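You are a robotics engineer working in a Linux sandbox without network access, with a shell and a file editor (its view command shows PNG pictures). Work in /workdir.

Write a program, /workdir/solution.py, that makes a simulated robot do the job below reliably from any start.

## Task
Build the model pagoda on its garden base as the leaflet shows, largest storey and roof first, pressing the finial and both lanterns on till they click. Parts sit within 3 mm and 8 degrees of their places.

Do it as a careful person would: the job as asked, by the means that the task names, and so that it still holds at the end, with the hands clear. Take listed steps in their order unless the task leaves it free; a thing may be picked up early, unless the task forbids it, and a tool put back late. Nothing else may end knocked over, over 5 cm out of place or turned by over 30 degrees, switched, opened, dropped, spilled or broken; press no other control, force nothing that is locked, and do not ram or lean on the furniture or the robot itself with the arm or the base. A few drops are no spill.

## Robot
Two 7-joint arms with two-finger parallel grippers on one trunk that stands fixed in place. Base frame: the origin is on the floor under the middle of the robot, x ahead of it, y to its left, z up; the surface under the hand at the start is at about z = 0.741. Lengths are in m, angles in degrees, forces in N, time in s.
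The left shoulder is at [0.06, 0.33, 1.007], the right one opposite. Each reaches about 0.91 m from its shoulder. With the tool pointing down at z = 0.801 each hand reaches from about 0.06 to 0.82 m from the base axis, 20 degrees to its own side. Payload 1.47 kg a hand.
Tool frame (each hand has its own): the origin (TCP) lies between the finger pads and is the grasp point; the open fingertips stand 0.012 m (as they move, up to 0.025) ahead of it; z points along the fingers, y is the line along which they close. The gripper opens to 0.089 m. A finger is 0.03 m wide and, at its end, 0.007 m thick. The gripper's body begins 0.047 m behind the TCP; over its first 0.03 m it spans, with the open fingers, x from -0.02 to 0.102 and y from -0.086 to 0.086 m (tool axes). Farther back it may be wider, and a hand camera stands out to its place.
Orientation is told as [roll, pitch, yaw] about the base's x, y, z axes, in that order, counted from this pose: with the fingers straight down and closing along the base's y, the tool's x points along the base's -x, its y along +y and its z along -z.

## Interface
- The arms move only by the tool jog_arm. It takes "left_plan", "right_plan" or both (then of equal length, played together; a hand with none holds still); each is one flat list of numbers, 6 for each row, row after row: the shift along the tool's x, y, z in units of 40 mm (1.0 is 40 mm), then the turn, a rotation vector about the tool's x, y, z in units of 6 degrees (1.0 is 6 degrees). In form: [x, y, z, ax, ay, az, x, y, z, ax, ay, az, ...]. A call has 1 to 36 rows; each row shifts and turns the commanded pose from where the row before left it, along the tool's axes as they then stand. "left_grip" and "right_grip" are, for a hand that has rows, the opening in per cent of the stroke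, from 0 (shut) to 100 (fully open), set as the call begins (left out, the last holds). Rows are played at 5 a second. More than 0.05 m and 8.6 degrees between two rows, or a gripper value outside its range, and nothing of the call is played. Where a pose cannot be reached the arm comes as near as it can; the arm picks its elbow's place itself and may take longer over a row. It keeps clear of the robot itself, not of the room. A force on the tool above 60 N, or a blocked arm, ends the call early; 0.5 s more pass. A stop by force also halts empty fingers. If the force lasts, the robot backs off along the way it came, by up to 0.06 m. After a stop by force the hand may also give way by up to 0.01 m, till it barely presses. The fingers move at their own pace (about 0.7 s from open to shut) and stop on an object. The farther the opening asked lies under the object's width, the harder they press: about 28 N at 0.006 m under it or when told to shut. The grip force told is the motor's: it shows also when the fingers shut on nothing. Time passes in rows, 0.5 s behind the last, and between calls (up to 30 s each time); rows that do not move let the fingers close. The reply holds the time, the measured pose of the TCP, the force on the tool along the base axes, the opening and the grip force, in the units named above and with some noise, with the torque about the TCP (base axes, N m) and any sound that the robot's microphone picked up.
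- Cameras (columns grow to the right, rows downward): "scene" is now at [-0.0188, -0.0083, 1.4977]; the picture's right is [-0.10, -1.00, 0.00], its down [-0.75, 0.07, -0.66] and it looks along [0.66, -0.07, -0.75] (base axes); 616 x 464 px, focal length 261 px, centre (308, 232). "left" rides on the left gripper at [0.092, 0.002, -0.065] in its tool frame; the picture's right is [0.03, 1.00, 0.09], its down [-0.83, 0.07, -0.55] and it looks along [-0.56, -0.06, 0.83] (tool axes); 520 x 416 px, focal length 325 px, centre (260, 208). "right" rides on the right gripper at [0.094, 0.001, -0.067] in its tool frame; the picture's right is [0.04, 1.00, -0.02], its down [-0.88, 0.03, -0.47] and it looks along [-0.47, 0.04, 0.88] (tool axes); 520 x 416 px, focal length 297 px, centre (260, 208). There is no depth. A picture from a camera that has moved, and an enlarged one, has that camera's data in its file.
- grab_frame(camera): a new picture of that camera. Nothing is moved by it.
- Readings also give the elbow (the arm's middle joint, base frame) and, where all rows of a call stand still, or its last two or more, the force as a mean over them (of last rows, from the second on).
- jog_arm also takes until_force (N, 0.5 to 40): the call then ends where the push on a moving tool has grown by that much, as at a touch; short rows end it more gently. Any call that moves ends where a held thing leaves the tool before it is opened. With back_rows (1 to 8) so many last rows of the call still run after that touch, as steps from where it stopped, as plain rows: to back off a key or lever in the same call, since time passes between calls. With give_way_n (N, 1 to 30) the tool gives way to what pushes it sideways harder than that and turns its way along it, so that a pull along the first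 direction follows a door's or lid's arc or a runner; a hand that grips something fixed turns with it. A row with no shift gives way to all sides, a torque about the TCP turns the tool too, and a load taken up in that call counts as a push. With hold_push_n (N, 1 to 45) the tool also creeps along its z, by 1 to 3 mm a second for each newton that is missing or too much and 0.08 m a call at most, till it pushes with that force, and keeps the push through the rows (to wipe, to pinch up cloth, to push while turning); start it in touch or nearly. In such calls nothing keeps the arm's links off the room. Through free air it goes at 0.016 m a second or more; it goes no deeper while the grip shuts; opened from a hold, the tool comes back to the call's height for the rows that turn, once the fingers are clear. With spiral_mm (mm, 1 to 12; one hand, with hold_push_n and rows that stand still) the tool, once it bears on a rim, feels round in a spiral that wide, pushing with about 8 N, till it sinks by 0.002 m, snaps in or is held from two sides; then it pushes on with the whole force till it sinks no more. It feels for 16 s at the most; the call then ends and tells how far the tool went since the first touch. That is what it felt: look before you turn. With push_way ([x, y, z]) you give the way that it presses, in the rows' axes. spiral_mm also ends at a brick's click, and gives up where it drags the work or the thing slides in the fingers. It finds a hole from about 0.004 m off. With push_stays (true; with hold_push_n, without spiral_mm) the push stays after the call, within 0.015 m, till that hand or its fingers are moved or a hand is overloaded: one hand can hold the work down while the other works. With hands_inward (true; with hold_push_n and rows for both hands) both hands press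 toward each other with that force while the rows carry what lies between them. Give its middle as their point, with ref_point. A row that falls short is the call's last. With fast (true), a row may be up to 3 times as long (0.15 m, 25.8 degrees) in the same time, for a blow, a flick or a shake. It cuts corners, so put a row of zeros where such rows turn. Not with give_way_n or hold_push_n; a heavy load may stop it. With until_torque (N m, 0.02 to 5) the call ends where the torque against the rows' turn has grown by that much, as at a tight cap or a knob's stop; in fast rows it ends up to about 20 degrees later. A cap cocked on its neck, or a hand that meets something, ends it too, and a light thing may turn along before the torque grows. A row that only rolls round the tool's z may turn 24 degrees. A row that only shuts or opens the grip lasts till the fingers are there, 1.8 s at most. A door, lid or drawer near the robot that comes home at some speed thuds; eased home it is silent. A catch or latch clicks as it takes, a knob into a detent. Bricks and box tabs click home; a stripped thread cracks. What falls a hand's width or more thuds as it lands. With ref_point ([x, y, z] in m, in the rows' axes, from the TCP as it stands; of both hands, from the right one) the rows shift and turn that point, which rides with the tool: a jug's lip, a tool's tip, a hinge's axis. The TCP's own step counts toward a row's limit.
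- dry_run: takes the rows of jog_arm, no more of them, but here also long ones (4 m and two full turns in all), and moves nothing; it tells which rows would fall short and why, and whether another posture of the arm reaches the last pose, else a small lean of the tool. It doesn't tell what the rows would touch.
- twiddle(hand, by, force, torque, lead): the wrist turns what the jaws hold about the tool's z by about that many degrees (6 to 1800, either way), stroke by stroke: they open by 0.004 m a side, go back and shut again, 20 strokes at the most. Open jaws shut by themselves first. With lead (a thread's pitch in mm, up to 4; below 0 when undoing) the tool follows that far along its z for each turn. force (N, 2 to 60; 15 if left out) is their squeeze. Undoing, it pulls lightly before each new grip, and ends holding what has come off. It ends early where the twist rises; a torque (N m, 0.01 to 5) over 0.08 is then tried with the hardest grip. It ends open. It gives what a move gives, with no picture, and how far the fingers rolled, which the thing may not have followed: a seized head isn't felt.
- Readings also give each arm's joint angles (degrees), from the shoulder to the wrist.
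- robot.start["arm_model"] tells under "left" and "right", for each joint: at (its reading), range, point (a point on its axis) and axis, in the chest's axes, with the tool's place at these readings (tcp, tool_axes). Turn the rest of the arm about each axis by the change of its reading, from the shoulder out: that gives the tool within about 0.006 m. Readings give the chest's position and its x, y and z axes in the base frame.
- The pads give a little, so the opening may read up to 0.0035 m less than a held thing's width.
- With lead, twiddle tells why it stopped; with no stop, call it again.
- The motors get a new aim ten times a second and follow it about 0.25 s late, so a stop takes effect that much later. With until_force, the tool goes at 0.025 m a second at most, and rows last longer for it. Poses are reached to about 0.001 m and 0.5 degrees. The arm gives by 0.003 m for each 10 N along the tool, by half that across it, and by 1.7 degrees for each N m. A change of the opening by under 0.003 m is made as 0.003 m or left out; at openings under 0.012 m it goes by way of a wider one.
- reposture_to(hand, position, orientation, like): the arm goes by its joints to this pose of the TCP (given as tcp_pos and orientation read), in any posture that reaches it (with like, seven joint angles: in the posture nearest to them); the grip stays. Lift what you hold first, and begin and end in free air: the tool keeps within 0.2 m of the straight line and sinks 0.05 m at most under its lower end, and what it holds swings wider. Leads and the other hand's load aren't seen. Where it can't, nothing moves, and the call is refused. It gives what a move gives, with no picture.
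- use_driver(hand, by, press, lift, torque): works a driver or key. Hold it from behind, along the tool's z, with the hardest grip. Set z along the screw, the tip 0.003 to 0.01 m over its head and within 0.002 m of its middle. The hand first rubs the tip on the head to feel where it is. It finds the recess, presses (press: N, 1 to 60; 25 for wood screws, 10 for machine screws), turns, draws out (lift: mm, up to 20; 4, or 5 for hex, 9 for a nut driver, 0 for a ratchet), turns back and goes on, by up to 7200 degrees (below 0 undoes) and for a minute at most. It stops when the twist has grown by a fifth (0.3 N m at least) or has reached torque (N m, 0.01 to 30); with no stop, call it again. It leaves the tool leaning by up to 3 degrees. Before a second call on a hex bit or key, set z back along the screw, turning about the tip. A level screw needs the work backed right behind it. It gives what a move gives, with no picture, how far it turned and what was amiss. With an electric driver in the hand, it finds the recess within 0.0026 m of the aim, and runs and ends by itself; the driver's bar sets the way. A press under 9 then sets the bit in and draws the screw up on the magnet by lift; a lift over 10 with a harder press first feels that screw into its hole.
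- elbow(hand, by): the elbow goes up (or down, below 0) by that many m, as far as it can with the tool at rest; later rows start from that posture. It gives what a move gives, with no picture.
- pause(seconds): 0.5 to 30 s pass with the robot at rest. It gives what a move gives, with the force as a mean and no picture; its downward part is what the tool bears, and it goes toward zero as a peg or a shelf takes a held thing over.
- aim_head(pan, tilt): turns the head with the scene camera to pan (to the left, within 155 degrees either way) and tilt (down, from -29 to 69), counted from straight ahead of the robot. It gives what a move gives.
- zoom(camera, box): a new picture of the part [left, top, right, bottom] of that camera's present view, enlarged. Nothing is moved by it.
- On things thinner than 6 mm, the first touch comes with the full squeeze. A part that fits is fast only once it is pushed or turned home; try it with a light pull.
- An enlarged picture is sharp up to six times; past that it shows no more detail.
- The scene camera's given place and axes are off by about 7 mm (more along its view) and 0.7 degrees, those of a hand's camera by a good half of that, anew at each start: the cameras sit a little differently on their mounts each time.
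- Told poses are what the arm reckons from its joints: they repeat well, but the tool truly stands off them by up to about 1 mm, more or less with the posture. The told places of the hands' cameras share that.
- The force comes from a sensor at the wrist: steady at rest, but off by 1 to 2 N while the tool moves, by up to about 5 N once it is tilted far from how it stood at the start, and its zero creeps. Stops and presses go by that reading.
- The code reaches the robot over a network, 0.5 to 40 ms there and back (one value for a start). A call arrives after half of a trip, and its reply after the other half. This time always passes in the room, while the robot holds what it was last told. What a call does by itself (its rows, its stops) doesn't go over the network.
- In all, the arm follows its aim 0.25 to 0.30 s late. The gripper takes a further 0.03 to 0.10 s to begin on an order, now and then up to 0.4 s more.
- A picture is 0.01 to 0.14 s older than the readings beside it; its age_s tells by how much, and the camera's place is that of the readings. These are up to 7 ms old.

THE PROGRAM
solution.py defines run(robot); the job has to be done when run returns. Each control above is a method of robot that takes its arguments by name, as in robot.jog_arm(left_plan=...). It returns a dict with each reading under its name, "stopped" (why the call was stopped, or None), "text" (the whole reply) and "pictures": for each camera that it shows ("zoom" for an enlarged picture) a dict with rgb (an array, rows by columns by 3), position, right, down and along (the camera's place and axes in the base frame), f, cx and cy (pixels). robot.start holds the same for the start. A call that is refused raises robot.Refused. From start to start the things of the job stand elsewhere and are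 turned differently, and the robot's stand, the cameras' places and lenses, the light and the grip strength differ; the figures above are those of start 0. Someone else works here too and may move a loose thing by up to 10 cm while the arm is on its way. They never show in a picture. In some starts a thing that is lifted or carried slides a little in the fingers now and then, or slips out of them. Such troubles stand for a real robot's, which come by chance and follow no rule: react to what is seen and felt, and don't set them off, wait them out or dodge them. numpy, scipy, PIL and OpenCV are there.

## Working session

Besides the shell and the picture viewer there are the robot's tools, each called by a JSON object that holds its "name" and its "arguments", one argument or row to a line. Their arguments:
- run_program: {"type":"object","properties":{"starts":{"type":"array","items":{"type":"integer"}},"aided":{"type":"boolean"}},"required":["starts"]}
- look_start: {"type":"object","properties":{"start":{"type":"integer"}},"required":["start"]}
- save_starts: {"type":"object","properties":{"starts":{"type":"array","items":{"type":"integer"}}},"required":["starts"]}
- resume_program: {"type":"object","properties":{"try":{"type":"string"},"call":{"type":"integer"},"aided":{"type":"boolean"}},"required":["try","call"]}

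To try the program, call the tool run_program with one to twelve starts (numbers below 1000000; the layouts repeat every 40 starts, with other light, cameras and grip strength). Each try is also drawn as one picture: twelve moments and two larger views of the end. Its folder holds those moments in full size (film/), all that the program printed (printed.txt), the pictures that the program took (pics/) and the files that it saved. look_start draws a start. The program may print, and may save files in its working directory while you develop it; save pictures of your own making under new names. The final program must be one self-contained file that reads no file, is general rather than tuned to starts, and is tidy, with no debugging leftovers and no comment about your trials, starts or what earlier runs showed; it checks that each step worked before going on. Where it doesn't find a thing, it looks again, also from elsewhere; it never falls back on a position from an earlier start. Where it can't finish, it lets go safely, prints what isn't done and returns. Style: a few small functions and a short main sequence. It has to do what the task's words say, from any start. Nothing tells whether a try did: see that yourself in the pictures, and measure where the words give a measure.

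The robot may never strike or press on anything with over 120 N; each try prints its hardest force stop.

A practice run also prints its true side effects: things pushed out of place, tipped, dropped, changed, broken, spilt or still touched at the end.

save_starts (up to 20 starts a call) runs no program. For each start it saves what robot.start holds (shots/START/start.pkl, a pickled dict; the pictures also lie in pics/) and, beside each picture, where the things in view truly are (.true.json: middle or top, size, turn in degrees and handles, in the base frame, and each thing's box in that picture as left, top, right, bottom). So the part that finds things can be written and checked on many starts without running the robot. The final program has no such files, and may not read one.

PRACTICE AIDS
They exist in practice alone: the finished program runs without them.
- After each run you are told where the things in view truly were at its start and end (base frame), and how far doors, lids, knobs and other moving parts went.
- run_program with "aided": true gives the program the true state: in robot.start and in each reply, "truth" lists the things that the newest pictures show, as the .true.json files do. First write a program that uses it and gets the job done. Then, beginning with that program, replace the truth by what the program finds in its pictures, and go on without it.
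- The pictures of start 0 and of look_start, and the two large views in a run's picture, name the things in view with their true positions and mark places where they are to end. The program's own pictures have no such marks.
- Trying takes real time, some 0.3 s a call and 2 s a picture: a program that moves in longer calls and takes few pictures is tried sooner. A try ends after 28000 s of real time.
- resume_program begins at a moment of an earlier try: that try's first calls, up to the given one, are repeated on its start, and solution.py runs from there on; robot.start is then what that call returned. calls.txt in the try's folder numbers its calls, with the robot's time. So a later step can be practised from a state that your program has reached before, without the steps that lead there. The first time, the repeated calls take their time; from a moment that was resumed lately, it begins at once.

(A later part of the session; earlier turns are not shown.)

```bash
cd /workdir && cat src/i_plan.py src/i_rescue.py
```

```text
# ---------------------------------------------------------------- where parts go and how to hold them

HOVER = 25 * MM
PARTING = 60 * MM         # between the hands, before and after one hands a part to the other
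AWKWARD, HARD = 6, 8      # costs of a move


@dataclass
class Place:
    """Where a part is to go."""
    support: Thing
    offset: np.ndarray      # the part's pose in the support's frame
    entry: float = 0.0      # how far above that it first meets anything
    guide: Thing = None     # what it meets there, if not the support
    clicks: bool = False
    drop: float = 0.0       # how far above its seat it is let go
    slant: float = 0.0      # how much its way down leans toward the front
    gap: float = 5 * MM     # how far above the entry it is lined up, so as to be well seen

    def pose(self, height=0.0):
        pose = level(self.support.pose) @ shift(-self.slant * max(0, height - self.entry), 0, height) @ self.offset
        if self.guide:
            pose[:2, 3] += (self.guide.top() - pose[:3, 3])[:2] * np.clip(height / self.entry, 0, 1)
        return pose


def places(rig):
    """The place of each part in the model."""
    base, mm = rig.base, rig.base.mm
    left, right, steps, *tower, pole, cap, spire, tip = rig.parts
    return {left: Place(base, shift(-81.5 * mm, 48 * mm, 13.44 * mm), 5.8 * mm, clicks=True, drop=1.5 * mm),
            right: Place(base, shift(-81.5 * mm, -48 * mm, 13.44 * mm), 5.8 * mm, clicks=True, drop=1.5 * mm),
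            steps: Place(base, shift(-47.3 * mm, 0, 9.1 * mm), 3.6 * mm, drop=1 * mm, slant=0.16, gap=HOVER),
            **{part: Place(below, shift(z=below.shape.seat * mm), below.shape.entry * mm)
               for below, part in zip([base] + tower, tower)},
            pole: Place(base, shift(z=13.44 * mm), 209 * mm, tower[-2], drop=2 * mm, gap=HOVER),
            cap: Place(tower[-1], shift(z=tower[-1].shape.seat * mm), 58.5 * mm, pole, drop=7.5 * mm),
            spire: Place(cap, shift(z=cap.shape.seat * mm), 47 * mm, pole, drop=2.5 * mm),
            tip: Place(spire, shift(z=(spire.shape.seat + 2) * mm), 6.6 * mm, pole, clicks=True, drop=2 * mm)}


def shallowness(inset):
    """The cost of a hold that reaches only so far in from the pads' edges: a slight slide would end it."""
    return np.interp(inset / MM, (2, 9), (1, 0))


class Grips:
    """The ways to hold a part: tool poses in its frame, by turn about its axis and by kind of grip."""

    def __init__(self, part):
        self.part, self.turns, kinds = part, np.arange(0, 360, min(part.shape.period, 180)), []
        for group, (band, pitch) in enumerate(itertools.product(part.shape.bands, range(-140, 141, 10))):
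            width, length, low, high = np.array(band[:4]) * part.mm
            spots = np.stack(np.meshgrid(np.linspace(-0.47, 0.47, 15) * length, 0,
                                         np.linspace(-0.47, 0.47, 15) * (high - low)), -1).reshape(-1, 3)
            side, _, ahead = apply(inverse(attitude(0, pitch)), spots).T
            middle = (band[4:] or [np.eye(4)])[0] @ shift(z=(low + high) / 2)
            pads = max(1, max(length, 12 * MM) * (high - low) / (30 * 12 * MM ** 2))
            for aside, depth in itertools.product(np.arange(-12, 13, 4) * MM, np.r_[-8:0:2, 0:6, 6:19:2] * MM):
                inset = np.minimum(depth - ahead, 15 * MM - np.abs(side - aside))
                cover = np.clip(inset / (3 * MM) - 0.25, 0, 1)
                if cover.max() > 0.5 and cover.mean() * pads > 0.04:
                    weakness = 0.4 / min(cover.mean() * pads, 1) ** 0.8 + abs(cover @ spots[:, 0]) / cover.sum() / 0.01
                    weakness += abs(aside) / 0.05 + ((pitch - 10) / 100) ** 2 + shallowness(inset.max())
                    tool = middle @ attitude(0, pitch) @ shift(aside, 0, depth - fingertips(width))
                    kinds.append((tool, width, weakness, group))
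        hands = np.array([tool @ hand_boxes(width + 4 * MM) for tool, width, _, _ in kinds])
        kinds = itertools.compress(kinds, clearances(hands, part.boxes, MM).min(1) > 0.3 * MM)
        tools, self.widths, self.weakness, groups = map(np.array, zip(*kinds))
        self.tools = np.array([turn("z", degrees) @ tools for degrees in self.turns])
        _, self.leaders, self.groups = np.unique(groups, return_index=True, return_inverse=True)

    def costs(self, rig, pose, rise):
        """How ill each arm, turn and kind of grip suits the part at this pose and up to so far above it."""
        tools, fixed = pose @ self.tools, rig.obstacles([self.part])
        leaders = tools[:, self.leaders].reshape(-1, 4, 4)
        costs = np.array([(arm.effort(leaders, fixed) + arm.effort(shift(z=rise) @ leaders, fixed)) / 2
                          for arm in rig.arms]).reshape(2, len(tools), -1)[..., self.groups]
        turns, kinds = np.nonzero(np.isfinite(costs).any(0))
        costs[:, turns, kinds] += crowding(tools[turns, kinds], self.widths[kinds], 2.5 * MM, fixed)
        return costs


def backed_off(tools, distance):
    """Tool poses after rising so far, at first with the fingers sliding along what lies between them."""
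    slide, tools = unit(UP - tools[..., 2:3, 1] * tools[..., :3, 1]), tools.copy()
    tools[..., :3, 3] += UP * distance + (slide - UP) * min(distance, 15 * MM)
    return tools


def gaps_on_the_way(tools, widths, gap, fixed):
    """How near each obstacle is to the hand on its way down to each pose, with the fingers on a part or opened by a gap."""
    hands = np.array([np.concatenate([hand_boxes(round(width + 2 * more, 4)), hand_boxes(round(width, 4))[:2]])
                      for width, more, _ in np.broadcast(widths, gap, tools[:, 0, 0])]).reshape(-1, 18, 4, 4)
    gaps = np.full((len(tools), len(fixed)), 10 * MM)
    for rise, spare in np.array([(0, 0), (12, 0), (30, 4), (60, 4)]) * MM:
        free = gaps.min(1) > -2 * MM
        moving = backed_off(tools[free], rise)[:, None] @ hands[free]
        gaps[free] = np.minimum(gaps[free], clearances(moving, fixed, 10 * MM + spare) - spare)
    return gaps


def crowding(tools, widths, gap, fixed):
    gaps = gaps_on_the_way(tools, widths, gap, fixed)
    return np.where(gaps.min(1) < 0.3 * MM, np.inf, 1.5 * ((1 - gaps / (10 * MM)) ** 4).sum(1))


@dataclass
class Move:
    """A part's way from where it lies to a place."""
    cost: float
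    part: Thing
    arm: Arm
    tool: np.ndarray            # in the part's frame
    width: float
    place: Place = None
    push: np.ndarray = None     # the way of a shove, which has no place
    onward: "Move" = None       # what the other hand does with the part from that place on


def cheapest(moves):
    return min(moves, key=lambda move: move.cost, default=Move(np.inf, None, None, None, 0))


def best_move(rig, grips, pose, taking, leaving, place):
    """The cheapest grip that serves for both taking a part from a pose and leaving it at a place."""
    turns = grips.turns - grips.turns[:, None]
    unlike = np.where(turns % grips.part.shape.period, np.inf, 0)[..., None]
    moves = []
    for arm, costs in zip(rig.arms, taking[:, :, None] + leaving[:, None] + unlike + grips.weakness):
        take, leave, kind = np.unravel_index(np.argsort(costs, axis=None)[:150], costs.shape)
        ends = np.r_[shift(z=2 * HOVER) @ pose @ grips.tools[take, kind],
                     place.pose(place.entry + HOVER) @ grips.tools[leave, kind]]
        costs = costs[take, leave, kind] + 0.1 * arm.effort(ends, rig.obstacles(rig.parts)).reshape(2, -1).sum(0)
        k = costs.argmin()
        moves.append(Move(costs[k], grips.part, arm, grips.tools[take[k], kind[k]], grips.widths[kind[k]],
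                          replace(place, offset=place.offset @ turn("z", turns[take[k], leave[k]]))))
    return cheapest(moves)


def free_spots(rig, part, shunned=()):
    """Up to three spots of the mat, in its frame, where a part has room to rest."""
    spots = np.stack(np.meshgrid(np.arange(-0.08, 0.081, 0.02), np.arange(-0.34, 0.341, 0.02), 0), -1).reshape(-1, 3)
    posts = np.array([rig.mat.pose @ frame(spot) @ box(1, 1, (5, 100)) for spot in spots])[:, None]
    room = clearances(posts, np.array([*rig.obstacles([rig.desk, rig.mat]), *shunned]), 0.09).min(1)
    room -= np.abs(spots) @ (0.1, 0.03, 0)
    for _ in range(3):
        spot = spots[room.argmax()]
        if room.max() > 0.8 * min(part.radius, 0.075):
            yield spot
        room[np.linalg.norm(spots - spot, axis=1) < 0.08] = -1


def best_hook(rig, part, arm):
    """How an arm can pinch an upturned roof between its hole and its eave, with the fingers' corners."""
    hole, depth, fixed = part.shape.hole * part.mm, 7.3 * part.mm, rig.obstacles([part])
    width = part.mesh.high[1] - hole
    pinches = np.array([turn("z", side) @ shift(-depth / np.tan(np.radians(2 * pitch)), half * (hole + width / 2), depth)
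                        @ turn("y", pitch) @ shift(15 * MM * np.sign(pitch), 0, -fingertips(width))
                        for side in range(0, 360, 90) for half in (-1, 1) for pitch in (-35, 45)])
    tools = part.pose @ pinches
    costs = arm.effort(tools, fixed) + arm.effort(shift(z=2 * HOVER) @ tools, fixed) + crowding(tools, width, 3 * MM, fixed)
    return Move(costs.min() + apart(arm.home, part.pose)[0], part, arm, pinches[costs.argmin()], width)


def best_hand_over(rig, grips, arm, leaving, place):
    """How this arm can lift an upturned roof and pass it to the other one, which leaves it at its place."""
    move, fixed = best_hook(rig, grips.part, arm), rig.obstacles([grips.part])
    leave, kind = np.unravel_index((leaving + grips.weakness).argmin(), leaving.shape)
    meetings = np.array([shift(0.47, 0, rig.mat.pose[2, 3] + 0.3) @ turn("z", yaw * arm.side) @ turn("x", tilt * arm.side)
                         @ turn("z", spin) for yaw in (-60, -30, 0, 30) for tilt in (45, 65, 85) for spin in range(0, 360, 15)])

    def effort(either, tool, away):
        return sum(either.effort(meetings @ shift(z=z) @ tool, fixed) for z in (0, away))

    costs = effort(arm, move.tool, -PARTING) + [effort(arm.other, tool, PARTING) for tool in grips.tools[:, kind]]
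    costs += crowding(meetings @ shift(z=-PARTING) @ move.tool, move.width, 5 * MM, fixed)
    take, k = np.unravel_index(costs.argmin(), costs.shape)
    place = replace(place, offset=place.offset @ turn("z", grips.turns[leave] - grips.turns[take]))
    DBG('  hand over', arm.hand, move.cost, costs.min(), leaving[leave, kind], k)
    return replace(move, cost=move.cost + costs.min() + leaving[leave, kind],
                   place=Place(rig.mat, inverse(rig.mat.pose) @ meetings[k]),
                   onward=Move(0, grips.part, arm.other, grips.tools[take, kind], grips.widths[kind], place))


def plan(rig, part, place):
    """The next move toward getting a part to its place: straight there, by way of the other hand,
    or by way of the mat and a better grip."""
    grips = Grips(part)
    leaving = grips.costs(rig, place.pose(place.drop), place.entry + HOVER)
    if part.shape.hole and part.pose[2, 2] < 0:
        return cheapest(best_hand_over(rig, grips, arm, costs, place) for arm, costs in zip(rig.arms, leaving[::-1]))
    taking = grips.costs(rig, part.pose, 2 * HOVER)
    moves = [best_move(rig, grips, part.pose, taking, leaving, place)]
    DBG('  plan', part.name, moves[0].cost, (taking + grips.weakness).min((1, 2)), (leaving + grips.weakness).min((1, 2)))
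    if moves[0].cost > AWKWARD and np.isfinite(taking).any() and not part.long:
        for spot, rest in itertools.product(free_spots(rig, part), part.shape.rests[:2]):
            for yaw in unlike_yaws(part, rest, 90):
                stop = Place(rig.mat, resting(part, spot, yaw, rest))
                resting_there = grips.costs(rig, stop.pose(), 2 * HOVER)
                moves.append(best_move(rig, grips, part.pose, taking, resting_there, stop))
                moves[-1].cost += best_move(rig, grips, stop.pose(), resting_there, leaving, place).cost
                DBG('  via', stop.pose(), moves[-1].cost)
    return cheapest(moves)


def plan_press(rig, part):
    """How the edges of the fingers, a little apart, can bear on both sides of a part's point."""
    width, fixed = 6.5 * part.mm, rig.obstacles([part])
    ways = list(itertools.product(range(0, 360, 15), (0, 90, -90), (0, 10, -10, 20, -20)))
    tools = np.array([frame(part.top()) @ attitude(heading, tilt + lean)
                      @ shift(15 * MM * np.sign(tilt), 0, 12 * MM * bool(tilt) - fingertips(width))
                      for heading, tilt, lean in ways])
    costs = [arm.effort(tools, fixed) + arm.effort(shift(z=2 * HOVER) @ tools, fixed) for arm in rig.arms]
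    costs += crowding(shift(z=-6 * MM) @ tools, width, 4 * MM, fixed) + np.abs(ways) @ (0, 0.003, 0.05)
    arm, k = np.unravel_index(costs.argmin(), costs.shape)
    DBG('  press plan', arm, ways[k], costs.min())
    if np.isinf(costs.min()):
        raise Trouble(f"there is no room to press the {part.name}")
    return Move(costs.min(), part, rig.arms[arm], inverse(part.pose) @ tools[k], width)
# ---------------------------------------------------------------- getting parts out of tight spots

STRIDE = 9 * MM


def by_sampling(point, judge):
    """The best of many tool poses with the point between the fingertips, after some rounds of small changes to the good
    ones. The judge tells which of them it keeps, with the room that each leaves, its cost and one more finding."""
    draws, tip = RANDOM.uniform((0, -35, -45, -13, -5, 2), (360, 75, 45, 13, 5, 8), (8000, 6)), shift(z=fingertips(0))
    tools = [frame(point) @ attitude(heading, tilt) @ turn("x", roll) @ frame(np.array(inside) * MM) @ inverse(tip)
             for heading, tilt, roll, *inside in draws]
    for spread in (2, 1.5, 1.2, 0.9, 0.6, 0.4, 0.2, 0):
        tools, room, costs, findings = judge(np.array(tools))
        costs = costs + np.interp(room / MM, (-50, 1, 4), (102, 1, 0))
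        k, *_ = order = np.argsort(costs)
        good = order[np.sort(np.unique(np.round(3 * tools[order, :3, :2]), axis=0, return_index=True)[1])[:int(10 + 60 * spread)]]
        best = costs[k] if room[k] > 0.3 * MM else np.inf, tools[k], findings[k]
        changes = RANDOM.normal(size=(len(good), 25, 6)) * np.repeat([MM, 0.05], 3) * spread * (np.arange(25) > 0)[:, None]
        tools = [tool @ tip @ twist(change) @ inverse(tip) for tool, some in zip(tools[good], changes) for change in some]
    DBG('  trial', best[0], 'room', room[k] * 1000, findings[k] * 1000)
    return best


def best_pinch(rig, part, fixed):
    """Any hold, at two nearly opposite points, that will do to lift a part from among these obstacles."""
    arm, points = nearer_arm(rig, part), np.linspace(*part.points()[part.mesh.edges.T], 16).reshape(-1, 3)
    points = points[np.unique(np.round(points / (1.3 * MM)), axis=0, return_index=True)[1]]

    def centred(tool):
        x, y, z = apply(inverse(tool), points).T
        inset = np.minimum(15 * MM - np.abs(x), fingertips(min(np.ptp(y), OPEN)) - z)
        low, high = y[inset > -MM].min(initial=-MM), y[inset > -MM].max(initial=MM)
        a, b = ((inset > 1.8 * MM) & (np.abs(y - end) < 0.3 * MM) for end in (low, high))
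        skew = np.hypot(x[a, None] - x[b], z[a, None] - z[b]).min(initial=1) / (high - low) + (high - low > OPEN - 15 * MM)
        depth = min(inset[a].max(initial=0), inset[b].max(initial=0))
        return skew, depth, tool @ shift(y=(low + high) / 2), min(high - low, OPEN)

    def judge(tools):
        holds = sorted(map(centred, tools), key=first)
        skews, depths, tools, widths = map(np.array, zip(holds[0], *(hold for hold in holds if hold[0] < 0.3)))
        costs = arm.effort(tools, fixed) + 4 * skews + shallowness(depths)
        return tools, gaps_on_the_way(tools, widths, 2 * MM, fixed).min(1), costs, widths

    cost, tool, width = by_sampling(part.centre(), judge)
    return Move(cost, part, arm, inverse(part.pose) @ tool, width)


def plan_fetch(rig, part, shunned=()):
    """How to lift a part out of a tight spot and lay it down on a free one."""
    move, fixed = best_pinch(rig, part, rig.obstacles([part])), rig.obstacles([part])
    spins = np.array([turn("z", spin) for spin in range(0, 360, part.shape.period)])
    rest = max(part.shape.rests, key=lambda rest: (rest[2] @ spins @ part.pose[2]).max())
    stops = [Place(rig.mat, resting(part, spot, yaw, rest) @ spin, drop=drop * MM)
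             for spot in free_spots(rig, part, shunned) for yaw in range(0, 360, 30) for drop in (0, 2, 5)
             for spin in (spins if rest[2, 2] < 1 else spins[:1])]
    stops = [stop for stop in stops if not part.long or on_mat(rig.mat, part.at(stop.pose()).points()).all()]
    if not stops:
        return cheapest([])
    tools = np.array([stop.pose(stop.drop) for stop in stops]) @ move.tool
    costs = move.arm.effort(tools, fixed) + crowding(tools, move.width, 4 * MM, fixed) + [stop.drop / (2 * MM) for stop in stops]
    if part.long:
        room = clearances(np.array([stop.pose() @ part.boxes for stop in stops]), rig.obstacles([part, rig.mat, rig.desk]), 0.1)
        costs += np.interp(room.min(1), (0, 10 * MM, 0.1), (1000, 10, 0))
    costs += [apart(stop.pose(), part.pose)[1] / 400 + abs(stop.offset[1, 2]) for stop in stops]
    return replace(move, cost=move.cost + 0.1 * costs.min(), place=stops[costs.argmin()])


def plan_clearing(rig, part):
    """How to lay aside the loose part that is most in the way of getting at this one."""
    others = [other for other in rig.loose() if other is not part and not other.long]
    wish = best_pinch(rig, part, rig.obstacles([part, *others]))
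    tool = part.pose @ wish.tool
    gap, other = min([(gaps_on_the_way(tool[None], wish.width, 2 * MM, other.pose @ other.boxes).min(), other)
                      for other in others], key=first, default=(1, None))
    if gap > 2 * MM:
        return cheapest([])
    move = plan_fetch(rig, other, tool @ hand_boxes(wish.width))
    return replace(move, cost=move.cost + wish.cost + 1)


def gains_along(rig, part, way):
    """How much nearer a part comes to more room with each stride that it can slide this way."""
    fixed, floor = rig.obstacles([part]), rig.mat.pose[2, 3]
    tops, strides = fixed[:, 2, 3] + np.abs(fixed[:, 2, :3]).sum(1), np.array([frame(way * k * STRIDE) for k in range(10)])
    gaps, spots = clearances(strides[:, None] @ part.pose @ part.boxes, fixed, 0.12), part.centre() + strides[:, :3, 3]
    free = (gaps > np.minimum(gaps[0], 4 * MM) - 1.5 * MM)[:, tops > part.centre()[2] - 4 * MM].all(1)
    free &= apply(inverse(rig.mat.pose), spots)[:, 0] > (-0.07 if way[0] < 0.2 else -1)
    near = np.clip(1 - gaps / np.clip(2 * (tops - floor), 0.02, 0.12), 0, 1)[:, tops > floor + MM]
    cramped = (near ** 2).sum(1) + 0.2 * ~on_mat(rig.mat, spots, 0)
    counts = 1 + np.flatnonzero(np.logical_and.accumulate(free[1:]))
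    return np.maximum.accumulate(((cramped[0] - cramped[counts]) / counts)[::-1])[::-1] * counts


def best_shove(rig, part, way, gains):
    """How the shut fingers can come down behind a part and shove it this way, and how far."""
    arm, fixed = nearer_arm(rig, part), rig.obstacles([part])

    def judge(tools):
        x, y, z = ((part.centre() - tools[:, None, :3, 3]) @ tools[:, :3, :3])[:, 0].T
        tools = tools[(np.abs(x) < 13.5 * MM) & (np.abs(y) < 5.5 * MM) & (z < fingertips(0) - 1.5 * MM)]
        starts, touching = frame(way * ((part.points() - part.centre()) @ way).min()) @ tools, np.ones(len(tools), bool)
        while touching.any():
            starts[touching] = frame(-way * 2.5 * MM) @ starts[touching]
            touching[touching] = gaps_on_the_way(starts[touching], 0, 0, part.pose @ part.boxes).min(1) < 0.5 * MM
        rooms = np.tile(gaps_on_the_way(starts, 0, 0, fixed).min(1), (len(gains), 1))
        for k in range(len(gains)):
            going = rooms[k] > (-5 * MM if k < 2 else 0)
            moved = frame(way * (k + 1) * STRIDE) @ starts[going, None] @ hand_boxes(0)
            rooms[k:, going] = np.minimum(rooms[k, going], clearances(moved, fixed, 4 * MM).min(1))
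        last = np.maximum((rooms > MM).sum(0) - 1, 1)
        costs = 0.8 + 0.4 / np.maximum(gains[last], 0.01) + arm.effort(tools, fixed)
        return tools, rooms[last, range(len(last))], costs, np.c_[(starts - tools)[:, :3, 3] @ way, (last + 1) * STRIDE]

    cost, tool, (start, length) = by_sampling(part.centre(), judge)
    return Move(cost, part, arm, inverse(part.pose) @ frame(way * start) @ tool, 0, push=way * length)


def plan_nudge(rig, part):
    """The best shove along any of a few unlike ways that promise a part more room."""
    ways, moves = [(rig.mat.pose @ turn("z", degrees))[:3, 0] for degrees in range(0, 360, 15)], []
    for way, gains in sorted(((way, gains_along(rig, part, way)) for way in ways), key=lambda one: -one[1].max(initial=0)):
        if gains[1:].max(initial=0) > 0.1 and len(moves) < 3 and all(angle(way, move.push) > 50 for move in moves):
            moves.append(best_shove(rig, part, way, gains))
    return cheapest(moves)


def plan_rescue(rig, part, mishaps):
    """The next move toward freeing a part; the more often gripping it went wrong, the sooner one that lies low is shoved."""
    moves = [plan_fetch(rig, part)]
    moves[0].cost += mishaps
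    if moves[0].cost > 1.6 and not part.long:
        moves.append(plan_clearing(rig, part))
        if part.points()[:, 2].min() < rig.base.top()[2] + 3 * MM:
            moves.append(plan_nudge(rig, part))
    DBG('  rescue', [move.cost for move in moves])
    return cheapest(moves)
```

```bash
cd /workdir && cat src/a_geometry.py src/b_shapes.py src/d_kinematics.py
```

```text
"""Builds the model pagoda on its garden base.

The kit's parts are found by matching models of their shapes to the pictures. One hand carries each part to its place
while the other looks on; every step is checked by sight, by the grip's width, by touch or by the click.
The main sequence is run(), at the end of the file.
"""
import contextlib
import copy
import functools
import heapq
import itertools
from dataclasses import dataclass, replace

import cv2
import numpy as np
from scipy.spatial.transform import Rotation

MM = 0.001
UP = np.array([0.0, 0.0, 1.0])
HANDS = ("left", "right")
OPEN = 0.089
RANDOM = np.random.default_rng(0)


class Trouble(Exception):
    """A step did not work."""


# ---------------------------------------------------------------- poses (4 x 4 matrices)

def first(items):
    return items[0]


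def unit(v):
    v = np.asarray(v, float)
    return v / np.maximum(np.linalg.norm(v, axis=-1, keepdims=True), 1e-12)


def frame(position=(0, 0, 0), axes=np.eye(3)):
    pose = np.eye(4)
    pose[:3, :3], pose[:3, 3] = axes, position
    return pose


def shift(x=0.0, y=0.0, z=0.0):
    return frame((x, y, z))


def turn(axis, degrees):
    i, j = {"x": (1, 2), "y": (2, 0), "z": (0, 1)}[axis]
    pose, angle = np.eye(4), np.radians(degrees)
    pose[i, i] = pose[j, j] = np.cos(angle)
    pose[j, i], pose[i, j] = np.sin(angle), -np.sin(angle)
    return pose


def twist(v):
    """The pose given by a shift and a rotation vector."""
    return frame(v[:3], Rotation.from_rotvec(v[3:6]).as_matrix())


def untwist(pose):
    return np.r_[pose[:3, 3], Rotation.from_matrix(pose[:3, :3]).as_rotvec()]


def inverse(pose):
    return frame(-pose[:3, :3].T @ pose[:3, 3], pose[:3, :3].T)


def apply(pose, points):
    return np.asarray(points, float) @ pose[:3, :3].T + pose[:3, 3]


def blend(a, b, share):
    return a @ twist(untwist(inverse(a) @ b) * share)


def apart(a, b):
    """Distance and angle between two poses."""
    v = untwist(inverse(a) @ b)
    return np.linalg.norm(v[:3]), np.degrees(np.linalg.norm(v[3:]))


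def angle(a, b):
    return np.degrees(np.arccos(np.clip(unit(a) @ unit(b), -1, 1)))


def bearing(v):
    return np.degrees(np.arctan2(v[1], v[0]))


def pointing(axis):
    """Axes whose z runs along this one."""
    return turn("z", bearing(axis)) @ turn("y", angle(axis, UP))


def level(pose):
    return frame(pose[:3, 3]) @ turn("z", bearing(pose[:3, 0]))


def wrap(degrees, period=360.0):
    return (degrees + period / 2) % period - period / 2


# ---------------------------------------------------------------- meshes for seeing, boxes for keeping clear

class Mesh:
    """Coloured quadrilaterals with the edges between them; 'plain' faces only hide things."""

    def __init__(self, pieces, mm):
        points, faces, self.colours, lined = [], [], [], []
        for piece_points, piece_faces, colours, plain in pieces:
            faces += [[i + len(points) for i in face] for face in piece_faces]
            points += list(piece_points)
            self.colours += colours
            lined += [not plain] * len(piece_faces)
        self.points, self.faces = np.array(points, float) * mm, np.array(faces)
        self.colours = np.array(self.colours)
        corners = self.points[self.faces]
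        self.normals = unit(np.cross(corners[:, 2] - corners[:, 0], corners[:, 3] - corners[:, 1]))
        shared = {}
        for k in np.flatnonzero(lined):
            for i, j in zip(faces[k], np.roll(faces[k], 1)):
                if np.abs(self.points[i] - self.points[j]).max() > 1e-7:
                    shared.setdefault((min(i, j), max(i, j)), []).append(k)
        self.edges = np.array(list(shared)).reshape(-1, 2).astype(int)
        self.sides = np.array([(k[0], k[-1]) for k in shared.values()]).reshape(-1, 2).astype(int)
        a, b = self.sides.T
        self.border = a == b
        self.sharp = ((self.normals[a] * self.normals[b]).sum(1) < 0.8) | (self.colours[a] != self.colours[b])
        self.low, self.high = self.points.min(0), self.points.max(0)


def lathe(profile, colours, sides=4, at=(0, 0), stretch=0.0):
    """Sweeps (radius, height) pairs round a square or a circle, which may be stretched along x."""
    phase = (np.arange(sides) + 0.5) * 2 * np.pi / sides
    ring = np.c_[np.cos(phase), np.sin(phase)] * (2 ** 0.5 if sides == 4 else 1.002)
    points = [(at[0] + r * x + stretch * np.sign(x), at[1] + r * y, z) for r, z in profile for x, y in ring]
    faces = [[k * sides + i, k * sides + (i + 1) % sides, (k + 1) * sides + (i + 1) % sides, (k + 1) * sides + i]
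             for k in range(len(profile) - 1) for i in range(sides)]
    return points, faces, list(np.repeat(np.broadcast_to(colours, len(profile) - 1), sides)), False


def patch(corners, colour, plain=False):
    return corners, [[0, 1, 2, 3]], [colour], plain


def box(x, y, z):
    """A box between these limits (mm; one number means either way), as the map from a cube."""
    limits = np.array([(-v, v) if np.isscalar(v) else sorted(v) for v in (x, y, z)]) * MM
    return frame(limits.mean(1), np.diag(np.ptp(limits, axis=1) / 2))


def box_faces(boxes):
    points, faces = lathe([(1, -1), (1, 1)], "any")[:2]
    cube = np.array(points)[faces + [[3, 2, 1, 0], [4, 5, 6, 7]]]
    return np.concatenate([apply(one, cube) for one in boxes])


def clearances(moving, fixed, most=20 * MM):
    """For each set of moving boxes and each fixed box, the gap between them (below 0: they overlap)."""
    if len(moving) > 200:
        return np.concatenate([clearances(half, fixed, most) for half in np.array_split(moving, 2)])
    offsets = moving[:, :, None, :3, 3] - fixed[:, :3, 3]
    spans = np.abs(moving[..., :3, :3]).sum(-1)[:, :, None] + np.abs(fixed[:, :3, :3]).sum(-1)
    k, a, b = np.nonzero((np.abs(offsets) - spans < most).all(-1))
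    edges = np.concatenate([moving[k, a, :3, :3], fixed[b, :3, :3]], 2)
    ways = unit(edges.transpose(0, 2, 1))
    ways = np.concatenate([ways, unit(np.cross(ways[:, :3, None], ways[:, None, 3:]).reshape(-1, 9, 3) + 1e-9)], 1)
    gaps = np.abs(ways @ offsets[k, a, b, :, None])[..., 0] - np.abs(ways @ edges).sum(2)
    result = np.full((len(moving), len(fixed)), most)
    np.minimum.at(result, (k, b), gaps.max(1))
    return result
# ---------------------------------------------------------------- the kit (mm at nominal size, from each foot up)

ROUND = 30          # the period of a round part
SHAFT = 202.8       # the pillar without its pin
LEAFLET_LEAN = turn("y", 30)


def leaning(*degrees):
    return tuple(turn("y", lean) for lean in degrees)


@dataclass
class Shape:
    pieces: list
    boxes: list
    colour: str = "any"
    period: int = 360           # it looks the same after a turn by so many degrees
    bands: tuple = ()           # where it can be gripped: (width, length, lowest, highest[, frame])
    seat: float = 0.0           # the height at which it bears the next part
    entry: float = 0.0          # how far above the seat that part first meets it
    rests: tuple = leaning(0)   # the attitudes in which it can rest
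    hole: float = 0.0           # half the width of a hole in its underside that takes a finger's corner


def tiers(*steps):
    """Stacked square boxes, each given by its half width and its top."""
    return [box(half, half, (low, high)) for (half, high), (_, low) in zip(steps, ((0, 0),) + steps)]


def storey(half, height):
    top = height + 5.85
    walls = lathe([(5.25, 0), (half - 0.8, 0), (half, 0.8), (half, height), (9.35, height), (9.35, top - 1.2),
                   (8.15, top), (6.45, top), (5.25, top - 1.2), (5.25, 0)], ["orange"] * 4 + ["wood"] * 4 + ["any"])
    columns, rows = ((-0.843, -0.414), (-0.3, 0.3), (0.414, 0.843)), ((0.752, 0.928), (0.194, 0.667), (0.119, 0.66))
    panels = [(*columns[k], *rows[0], "white") for k in range(3)] + [(*columns[k], *rows[1], "white") for k in (0, 2)]
    painted = [patch(apply(turn("z", side), np.array([(1, a, c), (1, b, c), (1, b, d), (1, a, d)])
                           * (half + 0.08, half, height)), colour)
               for a, b, c, d, colour in panels + [(*columns[1], *rows[2], "any")] for side in range(0, 360, 90)]
    return Shape([walls, *painted], tiers((half, height), (9.35, top)), "orange", 90,
                 ((2 * half, 2 * half, 0, height),), height, 5.9, leaning(0, 90, 180))


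def roof(eave, held, colour):
    rim, inner = held + 3.5, held + 0.45
    profile = [(9.7, 0), (eave - 0.3, 0), (eave, 3.2), (rim, 11.7), (rim, 20.15), (inner + 1.2, 20.15), (inner, 18.9),
               (inner, 11.5), (9.7, 11.5), (9.7, 0)]
    colours = ["stone", "any", "slate"] + [colour] * 4 + ["slate", "any"]
    return Shape([lathe(profile, colours)], tiers((eave, 8), ((eave + rim) / 2, 11.2), (rim, 20.15)), "slate", 90,
                 ((2 * rim, 2 * rim, 11.7, 20.15),), 11.5, 8.65, leaning(0, 180), hole=9.7)


def stair():
    side = [(10.56, 0.8), (-10.56, 0.8), (-10.56, 5.7), (-5.25, 5.7), (-5.25, 9.6), (0, 9.6), (0, 13.4), (10.56, 13.4)]
    steps = ([(x, y, z) for x, z in side for y in (-14.4, 14.4)],
             [[i + 1, i, (i + 2) % 16, (i + 3) % 16] for i in range(0, 16, 2)], ["stone"] * 8, False)
    flanks = [patch([(a, 14.4 * s, 0), (b, 14.4 * s, 0), (b, 14.4 * s, z), (a, 14.4 * s, z)][::-s], "stone", True)
              for s in (-1, 1) for (a, z), (b, _) in zip(side[2::2], side[3::2])]
    return Shape([steps, *flanks], [box(10.6, 14.4, (0, 13.4))], "stone", 360,
                 ((28.8, 16, 0, 11), (21.1, 28, 1, 5.7, turn("z", 90))),
                 rests=(*leaning(0, 90, 180, 216), turn("x", 90), turn("x", -90)))


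def lantern():
    profile = [(3.1, 0), (8.65, 0), (8.65, 7.7), (4.3, 9.6), (4.3, 16.3), (7.7, 18.25), (7.7, 20.2), (5.8, 20.2),
               (5.8, 26.85), (10.1, 26.85), (10.1, 28.35), (2.9, 32.65), (2.9, 34.55), (0.55, 37.5), (0, 37.5)]
    return Shape([lathe(profile, ["stone"] * 7 + ["any"] + ["stone"] * 6, 20)], tiers((9.2, 31), (3, 37.5)),
                 "stone", ROUND, ((20.2, 0, 26, 29), (17.3, 0, 0, 7.7)), rests=leaning(0, 86))


def block():
    profile = [(4, 0), (10.75, 0), (11.52, 0.8), (11.52, 11.55), (2.8, 11.55), (2.8, 1.1), (4, 0)]
    return Shape([lathe(profile, "gold")], tiers((11.52, 11.55)), "gold", 90, ((23.05, 23, 0, 11.5),), 11.55,
                 rests=leaning(0, 90))


def ringed_spire():
    profile = [(2.8, 0), (8.65, 0), (8.65, 1.9), (4.5, 5.75), (4.5, 8), (7.85, 8), (7.85, 9.45), (6.3, 34.9),
               (6.3, 36.3), (4.5, 36.3), (4.5, 38.4), (2.8, 38.4), (2.8, 0)]
    colours = ["gold"] * 5 + ["any", "gold", "any"] + ["gold"] * 3 + ["any"]
    return Shape([lathe(profile, colours, 20)], tiers((8.65, 5), (7.4, 30), (6.2, 36.3), (4.5, 38.4)), "gold", ROUND,
                 ((14.4, 0, 8, 36),), 38.4, rests=leaning(0, 94))


def finial():
    profile = [(2.8, 0), (6.7, 0), (6.7, 8.65), (3.85, 10.55), (6.5, 14.4), (5.75, 18.25), (3.2, 21.2), (0.6, 24), (0, 24)]
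    return Shape([lathe(profile, "gold", 20)], tiers((6.7, 20), (4, 24)), "gold", ROUND, ((13.4, 0, 0, 8.65),),
                 rests=leaning(0, 92))


def pillar():
    profile = [(0, 0), (3.6, 0), (4.8, 1.5), (4.8, SHAFT), (2.4, SHAFT), (2.4, 262.4), (1.1, 263.9), (0, 263.9)]
    return Shape([lathe(profile, ["wood"] * 4 + ["gold"] * 3, 20)], tiers((4.8, SHAFT), (2.4, 263.9)), "gold", ROUND,
                 ((4.8, 0, 225, 262),), rests=leaning(0, 90))


def holder():
    return Shape([lathe([(19, 0), (19, 28), (5.6, 28), (5.6, 0)], "wood")], [box(20, 22, (0, 28))], "wood", 90)


def garden_base():
    rounding = [(67.3 + 1.9 * np.cos(a), 8.3 + 1.9 * np.sin(a)) for a in np.radians([0, 30, 60, 90])]
    ground = lathe([(69.2, 1.5), *rounding, (65.25, 10.2), (65.25, 13.44), (0, 13.44)], ["any"] * 6 + ["gravel"],
                   at=(-21.1, 0), stretch=12.45)
    plinth = lathe([(36.46, 13.44), (36.46, 24.96), (29.76, 24.96), (29.76, 28.85), (26.5, 28.85), (25.45, 27.85),
                    (25.45, 24.96), (6.5, 24.96), (5.24, 23.75), (5.24, 13.44)], ["stone"] * 8 + ["any"])
    pegs = [lathe([(2.82, 13.44), (2.82, 18.25), (1.8, 19.2), (0, 19.2)], "any", 16, (-81.5, y)) for y in (-48, 48)]
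    recess = patch([(-58.65, -14.9, 13.5), (-35, -14.9, 13.5), (-35, 14.9, 13.5), (-58.65, 14.9, 13.5)], "any")
    boxes = [box((-102.5, 60.3), 69, (0, 13.44)), box(36.5, 36.5, (0, 25)), box(30, 30, (0, 28.9)),
             box((-85, -78), (45, 51), (0, 19.2)), box((-85, -78), (-51, -45), (0, 19.2))]
    return Shape([ground, plinth, *pegs, recess], boxes, "gravel", 360, (), 24.96, 3.9)


def cutting_mat():
    top = patch([(-114, -421, 0), (114, -421, 0), (114, 421, 0), (-114, 421, 0)], "any")
    return Shape([top], [box(114.5, 424, (-50, 0))])


def leaflet():
    sheet = patch(apply(LEAFLET_LEAN, [(0, -210, 0), (0, -210, 297), (0, 210, 297), (0, 210, 0)]), "gravel")
    return Shape([sheet], [turn("y", 29.5) @ box((1.5, 150), 213, (-20, 305))], "gravel")


def surroundings():
    """The desk and room for its other things, counted from the garden base."""
    boxes = [box((-200, 460), 900, (-700, -7)), box((-460, -200), 900, (-700, -35)),
             box((100, 190), (-60, 900), (-7, 22)), box((190, 460), 900, (-7, 150)), box((390, 460), 900, (0, 900)),
             box((-45, 90), (475, 900), (-7, 80)), box((-30, 80), (500, 900), (-7, 115)),
             box((-140, 190), (-900, -550), (-7, 40)),
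             box((-460, 460), (-900, -780), (-700, 900)), box((-200, 460), (-900, -630), (220, 900))]
    return Shape([patch([(-200, -900, -7), (460, -900, -7), (460, 900, -7), (-200, 900, -7)], "any")], boxes)


def unexplored():
    """Room for the loose parts and the leaflet while nothing has been found."""
    return np.array([box(200, 550, (0, 55)), box((-10, 90), (-440, -330), (0, 290)),
                     shift(0.1) @ turn("y", 28) @ box((0, 150), (-510, -10), (0, 310))])


def kit():
    """The parts in the leaflet's order."""
    halves, heights = (24.96, 22.56, 20.16, 17.76, 15.36, 11.52), (32.64, 25.92, 25.92, 25.92, 25.92)
    shapes = {"left lantern": lantern(), "right lantern": lantern(), "stair": stair()}
    for k in range(5):
        shapes[f"storey {k + 1}"] = storey(halves[k], heights[k])
        shapes[f"roof {k + 1}"] = roof(49.9 - 3.84 * k, halves[k + 1], "red" if k < 4 else "gold")
    return {**shapes, "pillar": pillar(), "spire block": block(), "ringed spire": ringed_spire(), "finial": finial()}


class Thing:
    """A shape at its true size, and where it is."""

    def __init__(self, name, shape, scale=1.0, pose=None):
        self.name, self.shape, self.pose, self.mm = name, shape, pose, scale * MM
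        self.mesh = Mesh(shape.pieces, self.mm)
        self.boxes = np.diag([scale, scale, scale, 1]) @ np.array(shape.boxes)
        self.middle = (self.mesh.low + self.mesh.high) / 2
        self.radius = np.linalg.norm(self.mesh.points - self.middle, axis=1).max()
        self.long = bool(self.mesh.high[2] > 10 * self.mesh.high[1])

    def centre(self):
        return apply(self.pose, self.middle)

    def points(self):
        return apply(self.pose, self.mesh.points)

    def faces(self):
        return self.points()[self.mesh.faces]

    def top(self):
        return apply(self.pose, UP * self.mesh.high)

    def handle(self):
        """Centre and radius of the thing, or of its upper end if it is long."""
        return (self.top() - 0.035 * self.pose[:3, 2], 0.04) if self.long else (self.centre(), self.radius)

    def at(self, pose):
        twin = copy.copy(self)
        twin.pose = pose
        return twin
# ---------------------------------------------------------------- arm kinematics

def attitude(heading, tilt=0.0):
    """Tool axes with the camera's side toward the heading and the fingers leaning that way from straight down."""
    return turn("z", heading) @ turn("y", -tilt) @ turn("x", 180)


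class Kinematics:
    """Forward and inverse kinematics of one arm, for many postures at a time (degrees)."""

    def __init__(self, model, chest):
        self.axes = unit(np.array(model["axis"]) @ chest[:3, :3].T)
        self.points = apply(chest, model["point"])
        self.tool = chest @ frame(model["tcp"], Rotation.from_matrix(np.array(model["tool_axes"]).T).as_matrix())
        self.points, self.axes, self.tool = (v[0] for v in self.chain(-np.array([model["at"]])))
        self.sense = np.sign(self.axes[0, 2])
        self.low = np.maximum(np.array(model["range"])[:, 0] + 6, [-110, -70, -75, 32, -100, -86, -180])
        self.high = np.minimum(np.array(model["range"])[:, 1] - 6, [110, 110, 75, 168, 100, 125, 180])

    def chain(self, joints):
        """Places and axes of the joints, and the tool's pose."""
        pose, points, axes = np.tile(np.eye(4), (len(joints), 1, 1)), [], []
        for axis, point, angles in zip(self.axes, self.points, np.radians(joints).T):
            points.append(pose[:, :3, :3] @ point + pose[:, :3, 3])
            axes.append(pose[:, :3, :3] @ axis)
            step = np.tile(np.eye(4), (len(joints), 1, 1))
            step[:, :3, :3] = Rotation.from_rotvec(angles[:, None] * axis).as_matrix()
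            step[:, :3, 3] = point - step[:, :3, :3] @ point
            pose = pose @ step
        return np.stack(points, 1), np.stack(axes, 1), pose @ self.tool

    def easy_posture(self, poses):
        """A posture with the elbow up and the wrist untwisted that roughly suits each pose."""
        reach = poses[:, :3, 3] - 0.25 * poses[:, :3, 2] - self.points[0]
        outward = np.degrees(np.arctan2(reach[:, 1], reach[:, 0]))
        heading = np.degrees(np.arctan2(poses[:, 0, 1], -poses[:, 1, 1]))
        lean = np.degrees(np.arctan2((poses[:, :2, 2] * unit(reach[:, :2])).sum(1), -poses[:, 2, 2]))
        joints = np.tile([0.0, 25, 0, 90, 0, 65, 0], (len(poses), 1))
        joints[:, 0], joints[:, 6] = self.sense * outward, self.sense * wrap(outward - heading)
        joints[:, 5] -= lean
        return joints

    def solve(self, poses, seeds=None):
        """Postures that reach the poses, and whether each does."""
        poses = np.array(poses)
        wished = self.easy_posture(poses) if seeds is None else np.array(np.broadcast_to(seeds, (len(poses), 7)))
        joints, stiffness = np.clip(wished, self.low, self.high), np.array([0.5, 0, 1, 0, 0.6, 0, 0])
        for pull in [3e-3] * 10 + [3e-4] * 6 + [0] * 8:
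            points, axes, tool = self.chain(joints)
            turns = Rotation.from_matrix(poses[:, :3, :3] @ tool[:, :3, :3].transpose(0, 2, 1)).as_rotvec()
            miss = np.c_[poses[:, :3, 3] - tool[:, :3, 3], 0.3 * turns]
            jacobian = np.concatenate([np.cross(axes, tool[:, None, :3, 3] - points), 0.3 * axes], 2)
            excess = (joints - np.clip(joints, self.low + 14, self.high - 14)) * np.eye(7)[6]
            springs = pull * (stiffness + 1 / 3 + 30 * (excess != 0)) + 2e-5
            normal = jacobian @ jacobian.transpose(0, 2, 1) + springs[..., None] * np.eye(7)
            drive = jacobian @ miss[..., None] + pull * np.radians(stiffness * (wished - joints) - 30 * excess)[..., None]
            step = np.degrees(np.linalg.solve(normal, drive)[..., 0])
            joints = np.clip(joints + step / np.maximum(1, np.abs(step).max(1, keepdims=True) / 25),
                             self.low, self.high)
        return joints, np.linalg.norm(miss, axis=1) < 0.5 * MM

    def link_boxes(self, joints):
        """Boxes round the upper arm, the elbow and the forearm, and the tool's pose."""
        points, axes, tool = self.chain(joints)
        axes, boxes = axes * np.sign(self.axes.sum(1))[:, None], []
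        for at, along, hinge, size in ((2, 2, 3, box(65, 80, (-330, 0))), (3, 4, 3, box((-130, 65), 105, 70)),
                                       (5, 4, 5, box(50, 70, (-342, 45)))):
            pose = np.tile(np.eye(4), (len(tool), 1, 1))
            pose[:, :3] = np.stack([np.cross(axes[:, hinge], axes[:, along]), axes[:, hinge], axes[:, along],
                                    points[:, at]], 2)
            boxes.append(pose @ size)
        return np.stack(boxes, 1), tool

    def room(self, joints):
        """How far each joint is from its limits; the elbow's last degrees hardly add to the reach."""
        return np.minimum(joints - self.low - (0, 0, 0, 9, 0, 0, 0), self.high - joints)

    def strain(self, joints):
        """How awkward postures are: near a joint's limit, or with the wrist twisted."""
        return 0.6 * np.exp(-self.room(joints) / 8).sum(1) + (joints[:, 4] / 130) ** 2 + (joints[:, 6] / 230) ** 2


def fingertips(width):
    """How far the fingertips stand ahead of the TCP at this opening."""
    return np.sqrt(0.055 ** 2 - (width / 2 - 0.009) ** 2) - 0.03004


@functools.cache
def hand_boxes(width):
    """The fingers, gripper, camera and wrist in the tool frame."""
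    y, tip = width / 2 / MM, fingertips(width) / MM
    finger = [(15.5, y, y + 7.2, tip - 41, tip), (8.5, y + 7, y + 13.5, tip - 41, tip - 6),
              (15, y + 1, y + 19, tip - 54, tip - 39), (12, y + 13, y + 34, -48, tip - 48),
              (13, y + 28, min(88, y + 50), -75, tip - 57)]
    body = [box(24, 54, (-75, -45)), box(33, 55, (-115, -72)), box(46, 52, (-295, -112)),
            box((-62, -30), 24, (-124, -79)), box((72, 115), 19, (-104, -61)), box((30, 80), 9, (-132, -86))]
    return np.array([box(x, (side * a, side * b), (c, d)) for x, a, b, c, d in finger for side in (-1, 1)] + body)
```

```bash
cd /workdir && cat dev/late.py dev/u2.py dev/u3.py dev/u4.py dev/p7.py mk.py ed.py
```

```text
# rig of a late moment of a final-build run: setup state from run 052, first n parts put in their places
import warnings; warnings.simplefilter("ignore")
from lib import *
def late(start,n,setup='052'):
    rig=RESTORE(None,pickle.load(open(f'/workdir/runs/{setup}_start{start}/state00.pkl','rb')))
    for p,pl in list(places(rig).items())[:n]: p.pose=pl.pose(); rig.built.append(p)
    for a in rig.arms: set_arm(a,a.home); a.aim=a.pose
    return rig
def picfile(run,n): return glob.glob(f'/workdir/runs/{run}/pics/{n:03d}_*.png')[0]
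def toolpose(rig,run,n):
    f=picfile(run,n); arm=rig.arms['right' in f]; return arm,camera_pose(picture(f))@inverse(arm.mount)
class Replay:
    class Refused(Exception): pass
    def __init__(s,run): s.run=run
    def grab_frame(s,camera,**k): p=picture(picfile(s.run,s.n)); s.n+=1; return dict(pictures={camera:p,'zoom':p})
    zoom=grab_frame
def at_picture(rig,run,n,width=OPEN):
    rig.robot=Replay(run); rig.robot.n=n; rig.moved=-9
    if 'scene' in picfile(run,n): return rig.head
    arm,T=toolpose(rig,run,n); set_arm(arm,T,width); arm.aim=arm.pose; return arm.camera
from late import *
rig=late(156,11); run='051_start156'; L,R=rig.arms; roof=rig.parts[10]; st=rig.parts[11]
st.pose=resting(st,np.array([.779,.026,rig.mat.pose[2,3]-.007]),-92,np.eye(4)); DBG(rig.parts[8].pose,rig.parts[9].pose,roof.pose)
for ns in ((1409,1418),(1424,1433),(1448,1454)):
  views=[]
  for n in ns:
    c=at_picture(rig,run,n); w=c.whole(); views.append(c.close_up(w,roof.centre(),roof.radius+.015))
  s,roof.pose=likeliest(rig,roof,views); DBG(s,roof.pose,plausibility(rig,roof,roof.pose))
  rig.built=rig.built[:10]
from late import *
rig=late(161,12); run='051_start161'; L,R=rig.arms; roof=rig.parts[12]
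rig.forget(roof); views=[]
for n in (891,898,907,914):
    for a in rig.arms: set_arm(a,a.home)
    views.append(at_picture(rig,run,n).doubled())
search(rig,[roof],views,False); DBG(roof.pose)
s,p=guess(rig,roof,views,np.array([.558,.515,rig.mat.pose[2,3]]),[roof]); DBG(s,p,plausibility(rig,roof,p),inverse(rig.base.pose)@p)
from late import *
out=[]
for f in sorted(glob.glob('../runs/04[567]_*/state00.pkl')+glob.glob('../runs/052_*/state00.pkl')):
    S=pickle.load(open(f,'rb')); T=inverse(S['poses'][3])@S['poses'][-1]; out.append('%s:%.0f/%.0f/%.0f'%(f.split('start')[1].split('/')[0],T[0,3]*1e3-74*S['scale'],T[1,3]*1e3,bearing(T[:3,0])*10))
print(*out)
ims=[]
for s,ns,c in ((162,(1167,1172),(.786,.002,.746)),(158,(1336,1344),(.698,.03,.744))):
    rig=late(s,13); run='051_start%d'%s; P=rig.parts[13]
    P.pose=frame(c)@pointing(rig.base.pose[:3,1])@frame(-P.middle); W=[];V=[]
    for n in ns:
        cam=at_picture(rig,run,n); W.append(cam.whole()); V.append(cam.close_up(W[-1],*P.handle()))
    for a in rig.arms: set_arm(a,a.home); a.aim=a.pose
    sc,P.pose=likeliest_pillar(rig,P,V,W); B=inverse(rig.base.pose)
    DBG(s,sc,'foot',apply(B,P.pose[:3,3])*1000,'tip',apply(B,P.top())*1000,'true',apply(B,c)*1000,'edge',74*rig.base.mm/MM)
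    pickle.dump(STATE(rig),open('../runs/052_start%d/late.pkl'%s,'wb'))
    v=at_picture(rig,run,{162:1046,158:992}[s]).doubled()
    ims.append(draw(V[0],[P,rig.mat,rig.leaflet],1,rig.things)); u,w=v.project(P.pose[:3,3]).astype(int); u=max(u,150); w=max(w,104); ims.append(cv2.resize(draw(v,[rig.mat,rig.leaflet],1,rig.things)[w-104:w+104,u-150:u+110],None,fx=2,fy=2,interpolation=cv2.INTER_CUBIC))
cv2.imwrite('../pics/m.png',np.vstack([np.hstack(ims[:2]),np.hstack(ims[2:])])[...,::-1])
_DROPS={(.686,.101):(13,.5),(.646,.095):(6,.85),(.688,.039):(13,.8),(.672,-.003):(10,.7),(.64,-.038):(12,.9),(.684,.116):(9,.8),(.609,-.162):(13,.3),(.639,-.106):(14,.8),(.674,-.046):(15,.7),(.638,.056):(16,.7),(.633,.027):(11,.9),(.645,.056):(8,.6)}
_travel=Arm.travel; _DROPPED=[]
def _dropping(self,goal,detours=3):
    rig=self.rig
    if self.load and not _DROPPED:
        k,u=_DROPS[min(_DROPS,key=lambda p:np.linalg.norm(rig.base.pose[:2,3]-p))]
        if self.load is rig.parts[k] and np.linalg.norm((goal@self.hold-rig.base.pose)[:2,3])<.02:
            mid=goal.copy(); mid[:2,3]+=(1-u)*(self.pose-goal)[:2,3]; _DROPPED.append(1)
            with contextlib.suppress(Trouble): _travel(self,mid)
            w=self.width; DBG('TROUBLE forced drop',self.load.pose); self.grip(w+14*MM); self.grip(max(0,w-7*MM))
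            raise Trouble('dropped')
    return _travel(self,goal,detours)
Arm.travel=_dropping
import sys,pickle
from build import source
upto=int(sys.argv[1]) if len(sys.argv)>1 else 99
res=[pickle.dumps(d.get('state',d)) for f in sys.argv[2:] for d in [pickle.load(open(f,'rb'))]]
import os
s=source(False,['m_main']+os.environ.get('X','').split())+'\nUPTO=%d\nRESUME=%r\n'%(upto,res); compile(s,'s','exec'); open('/workdir/solution.py','w').write(s)
for f,r in zip(sys.argv[2:],res): print(f,'call',pickle.loads(r)['calls'])
def sub(f,a,b,n=1):
    p='/workdir/src/'+f+'.py' if '/' not in f else f
    s=open(p).read(); assert s.count(a)>=1,('missing',a[:70]); assert n==0 or s.count(a)==n,('many',s.count(a),a[:70]); open(p,'w').write(s.replace(a,b))
def between(f,a,b,new):
    p='/workdir/src/'+f+'.py' if '/' not in f else f
    s=open(p).read(); i=s.index(a); j=s.index(b,i+1) if b else len(s); open(p,'w').write(s[:i]+new+s[j:])
```

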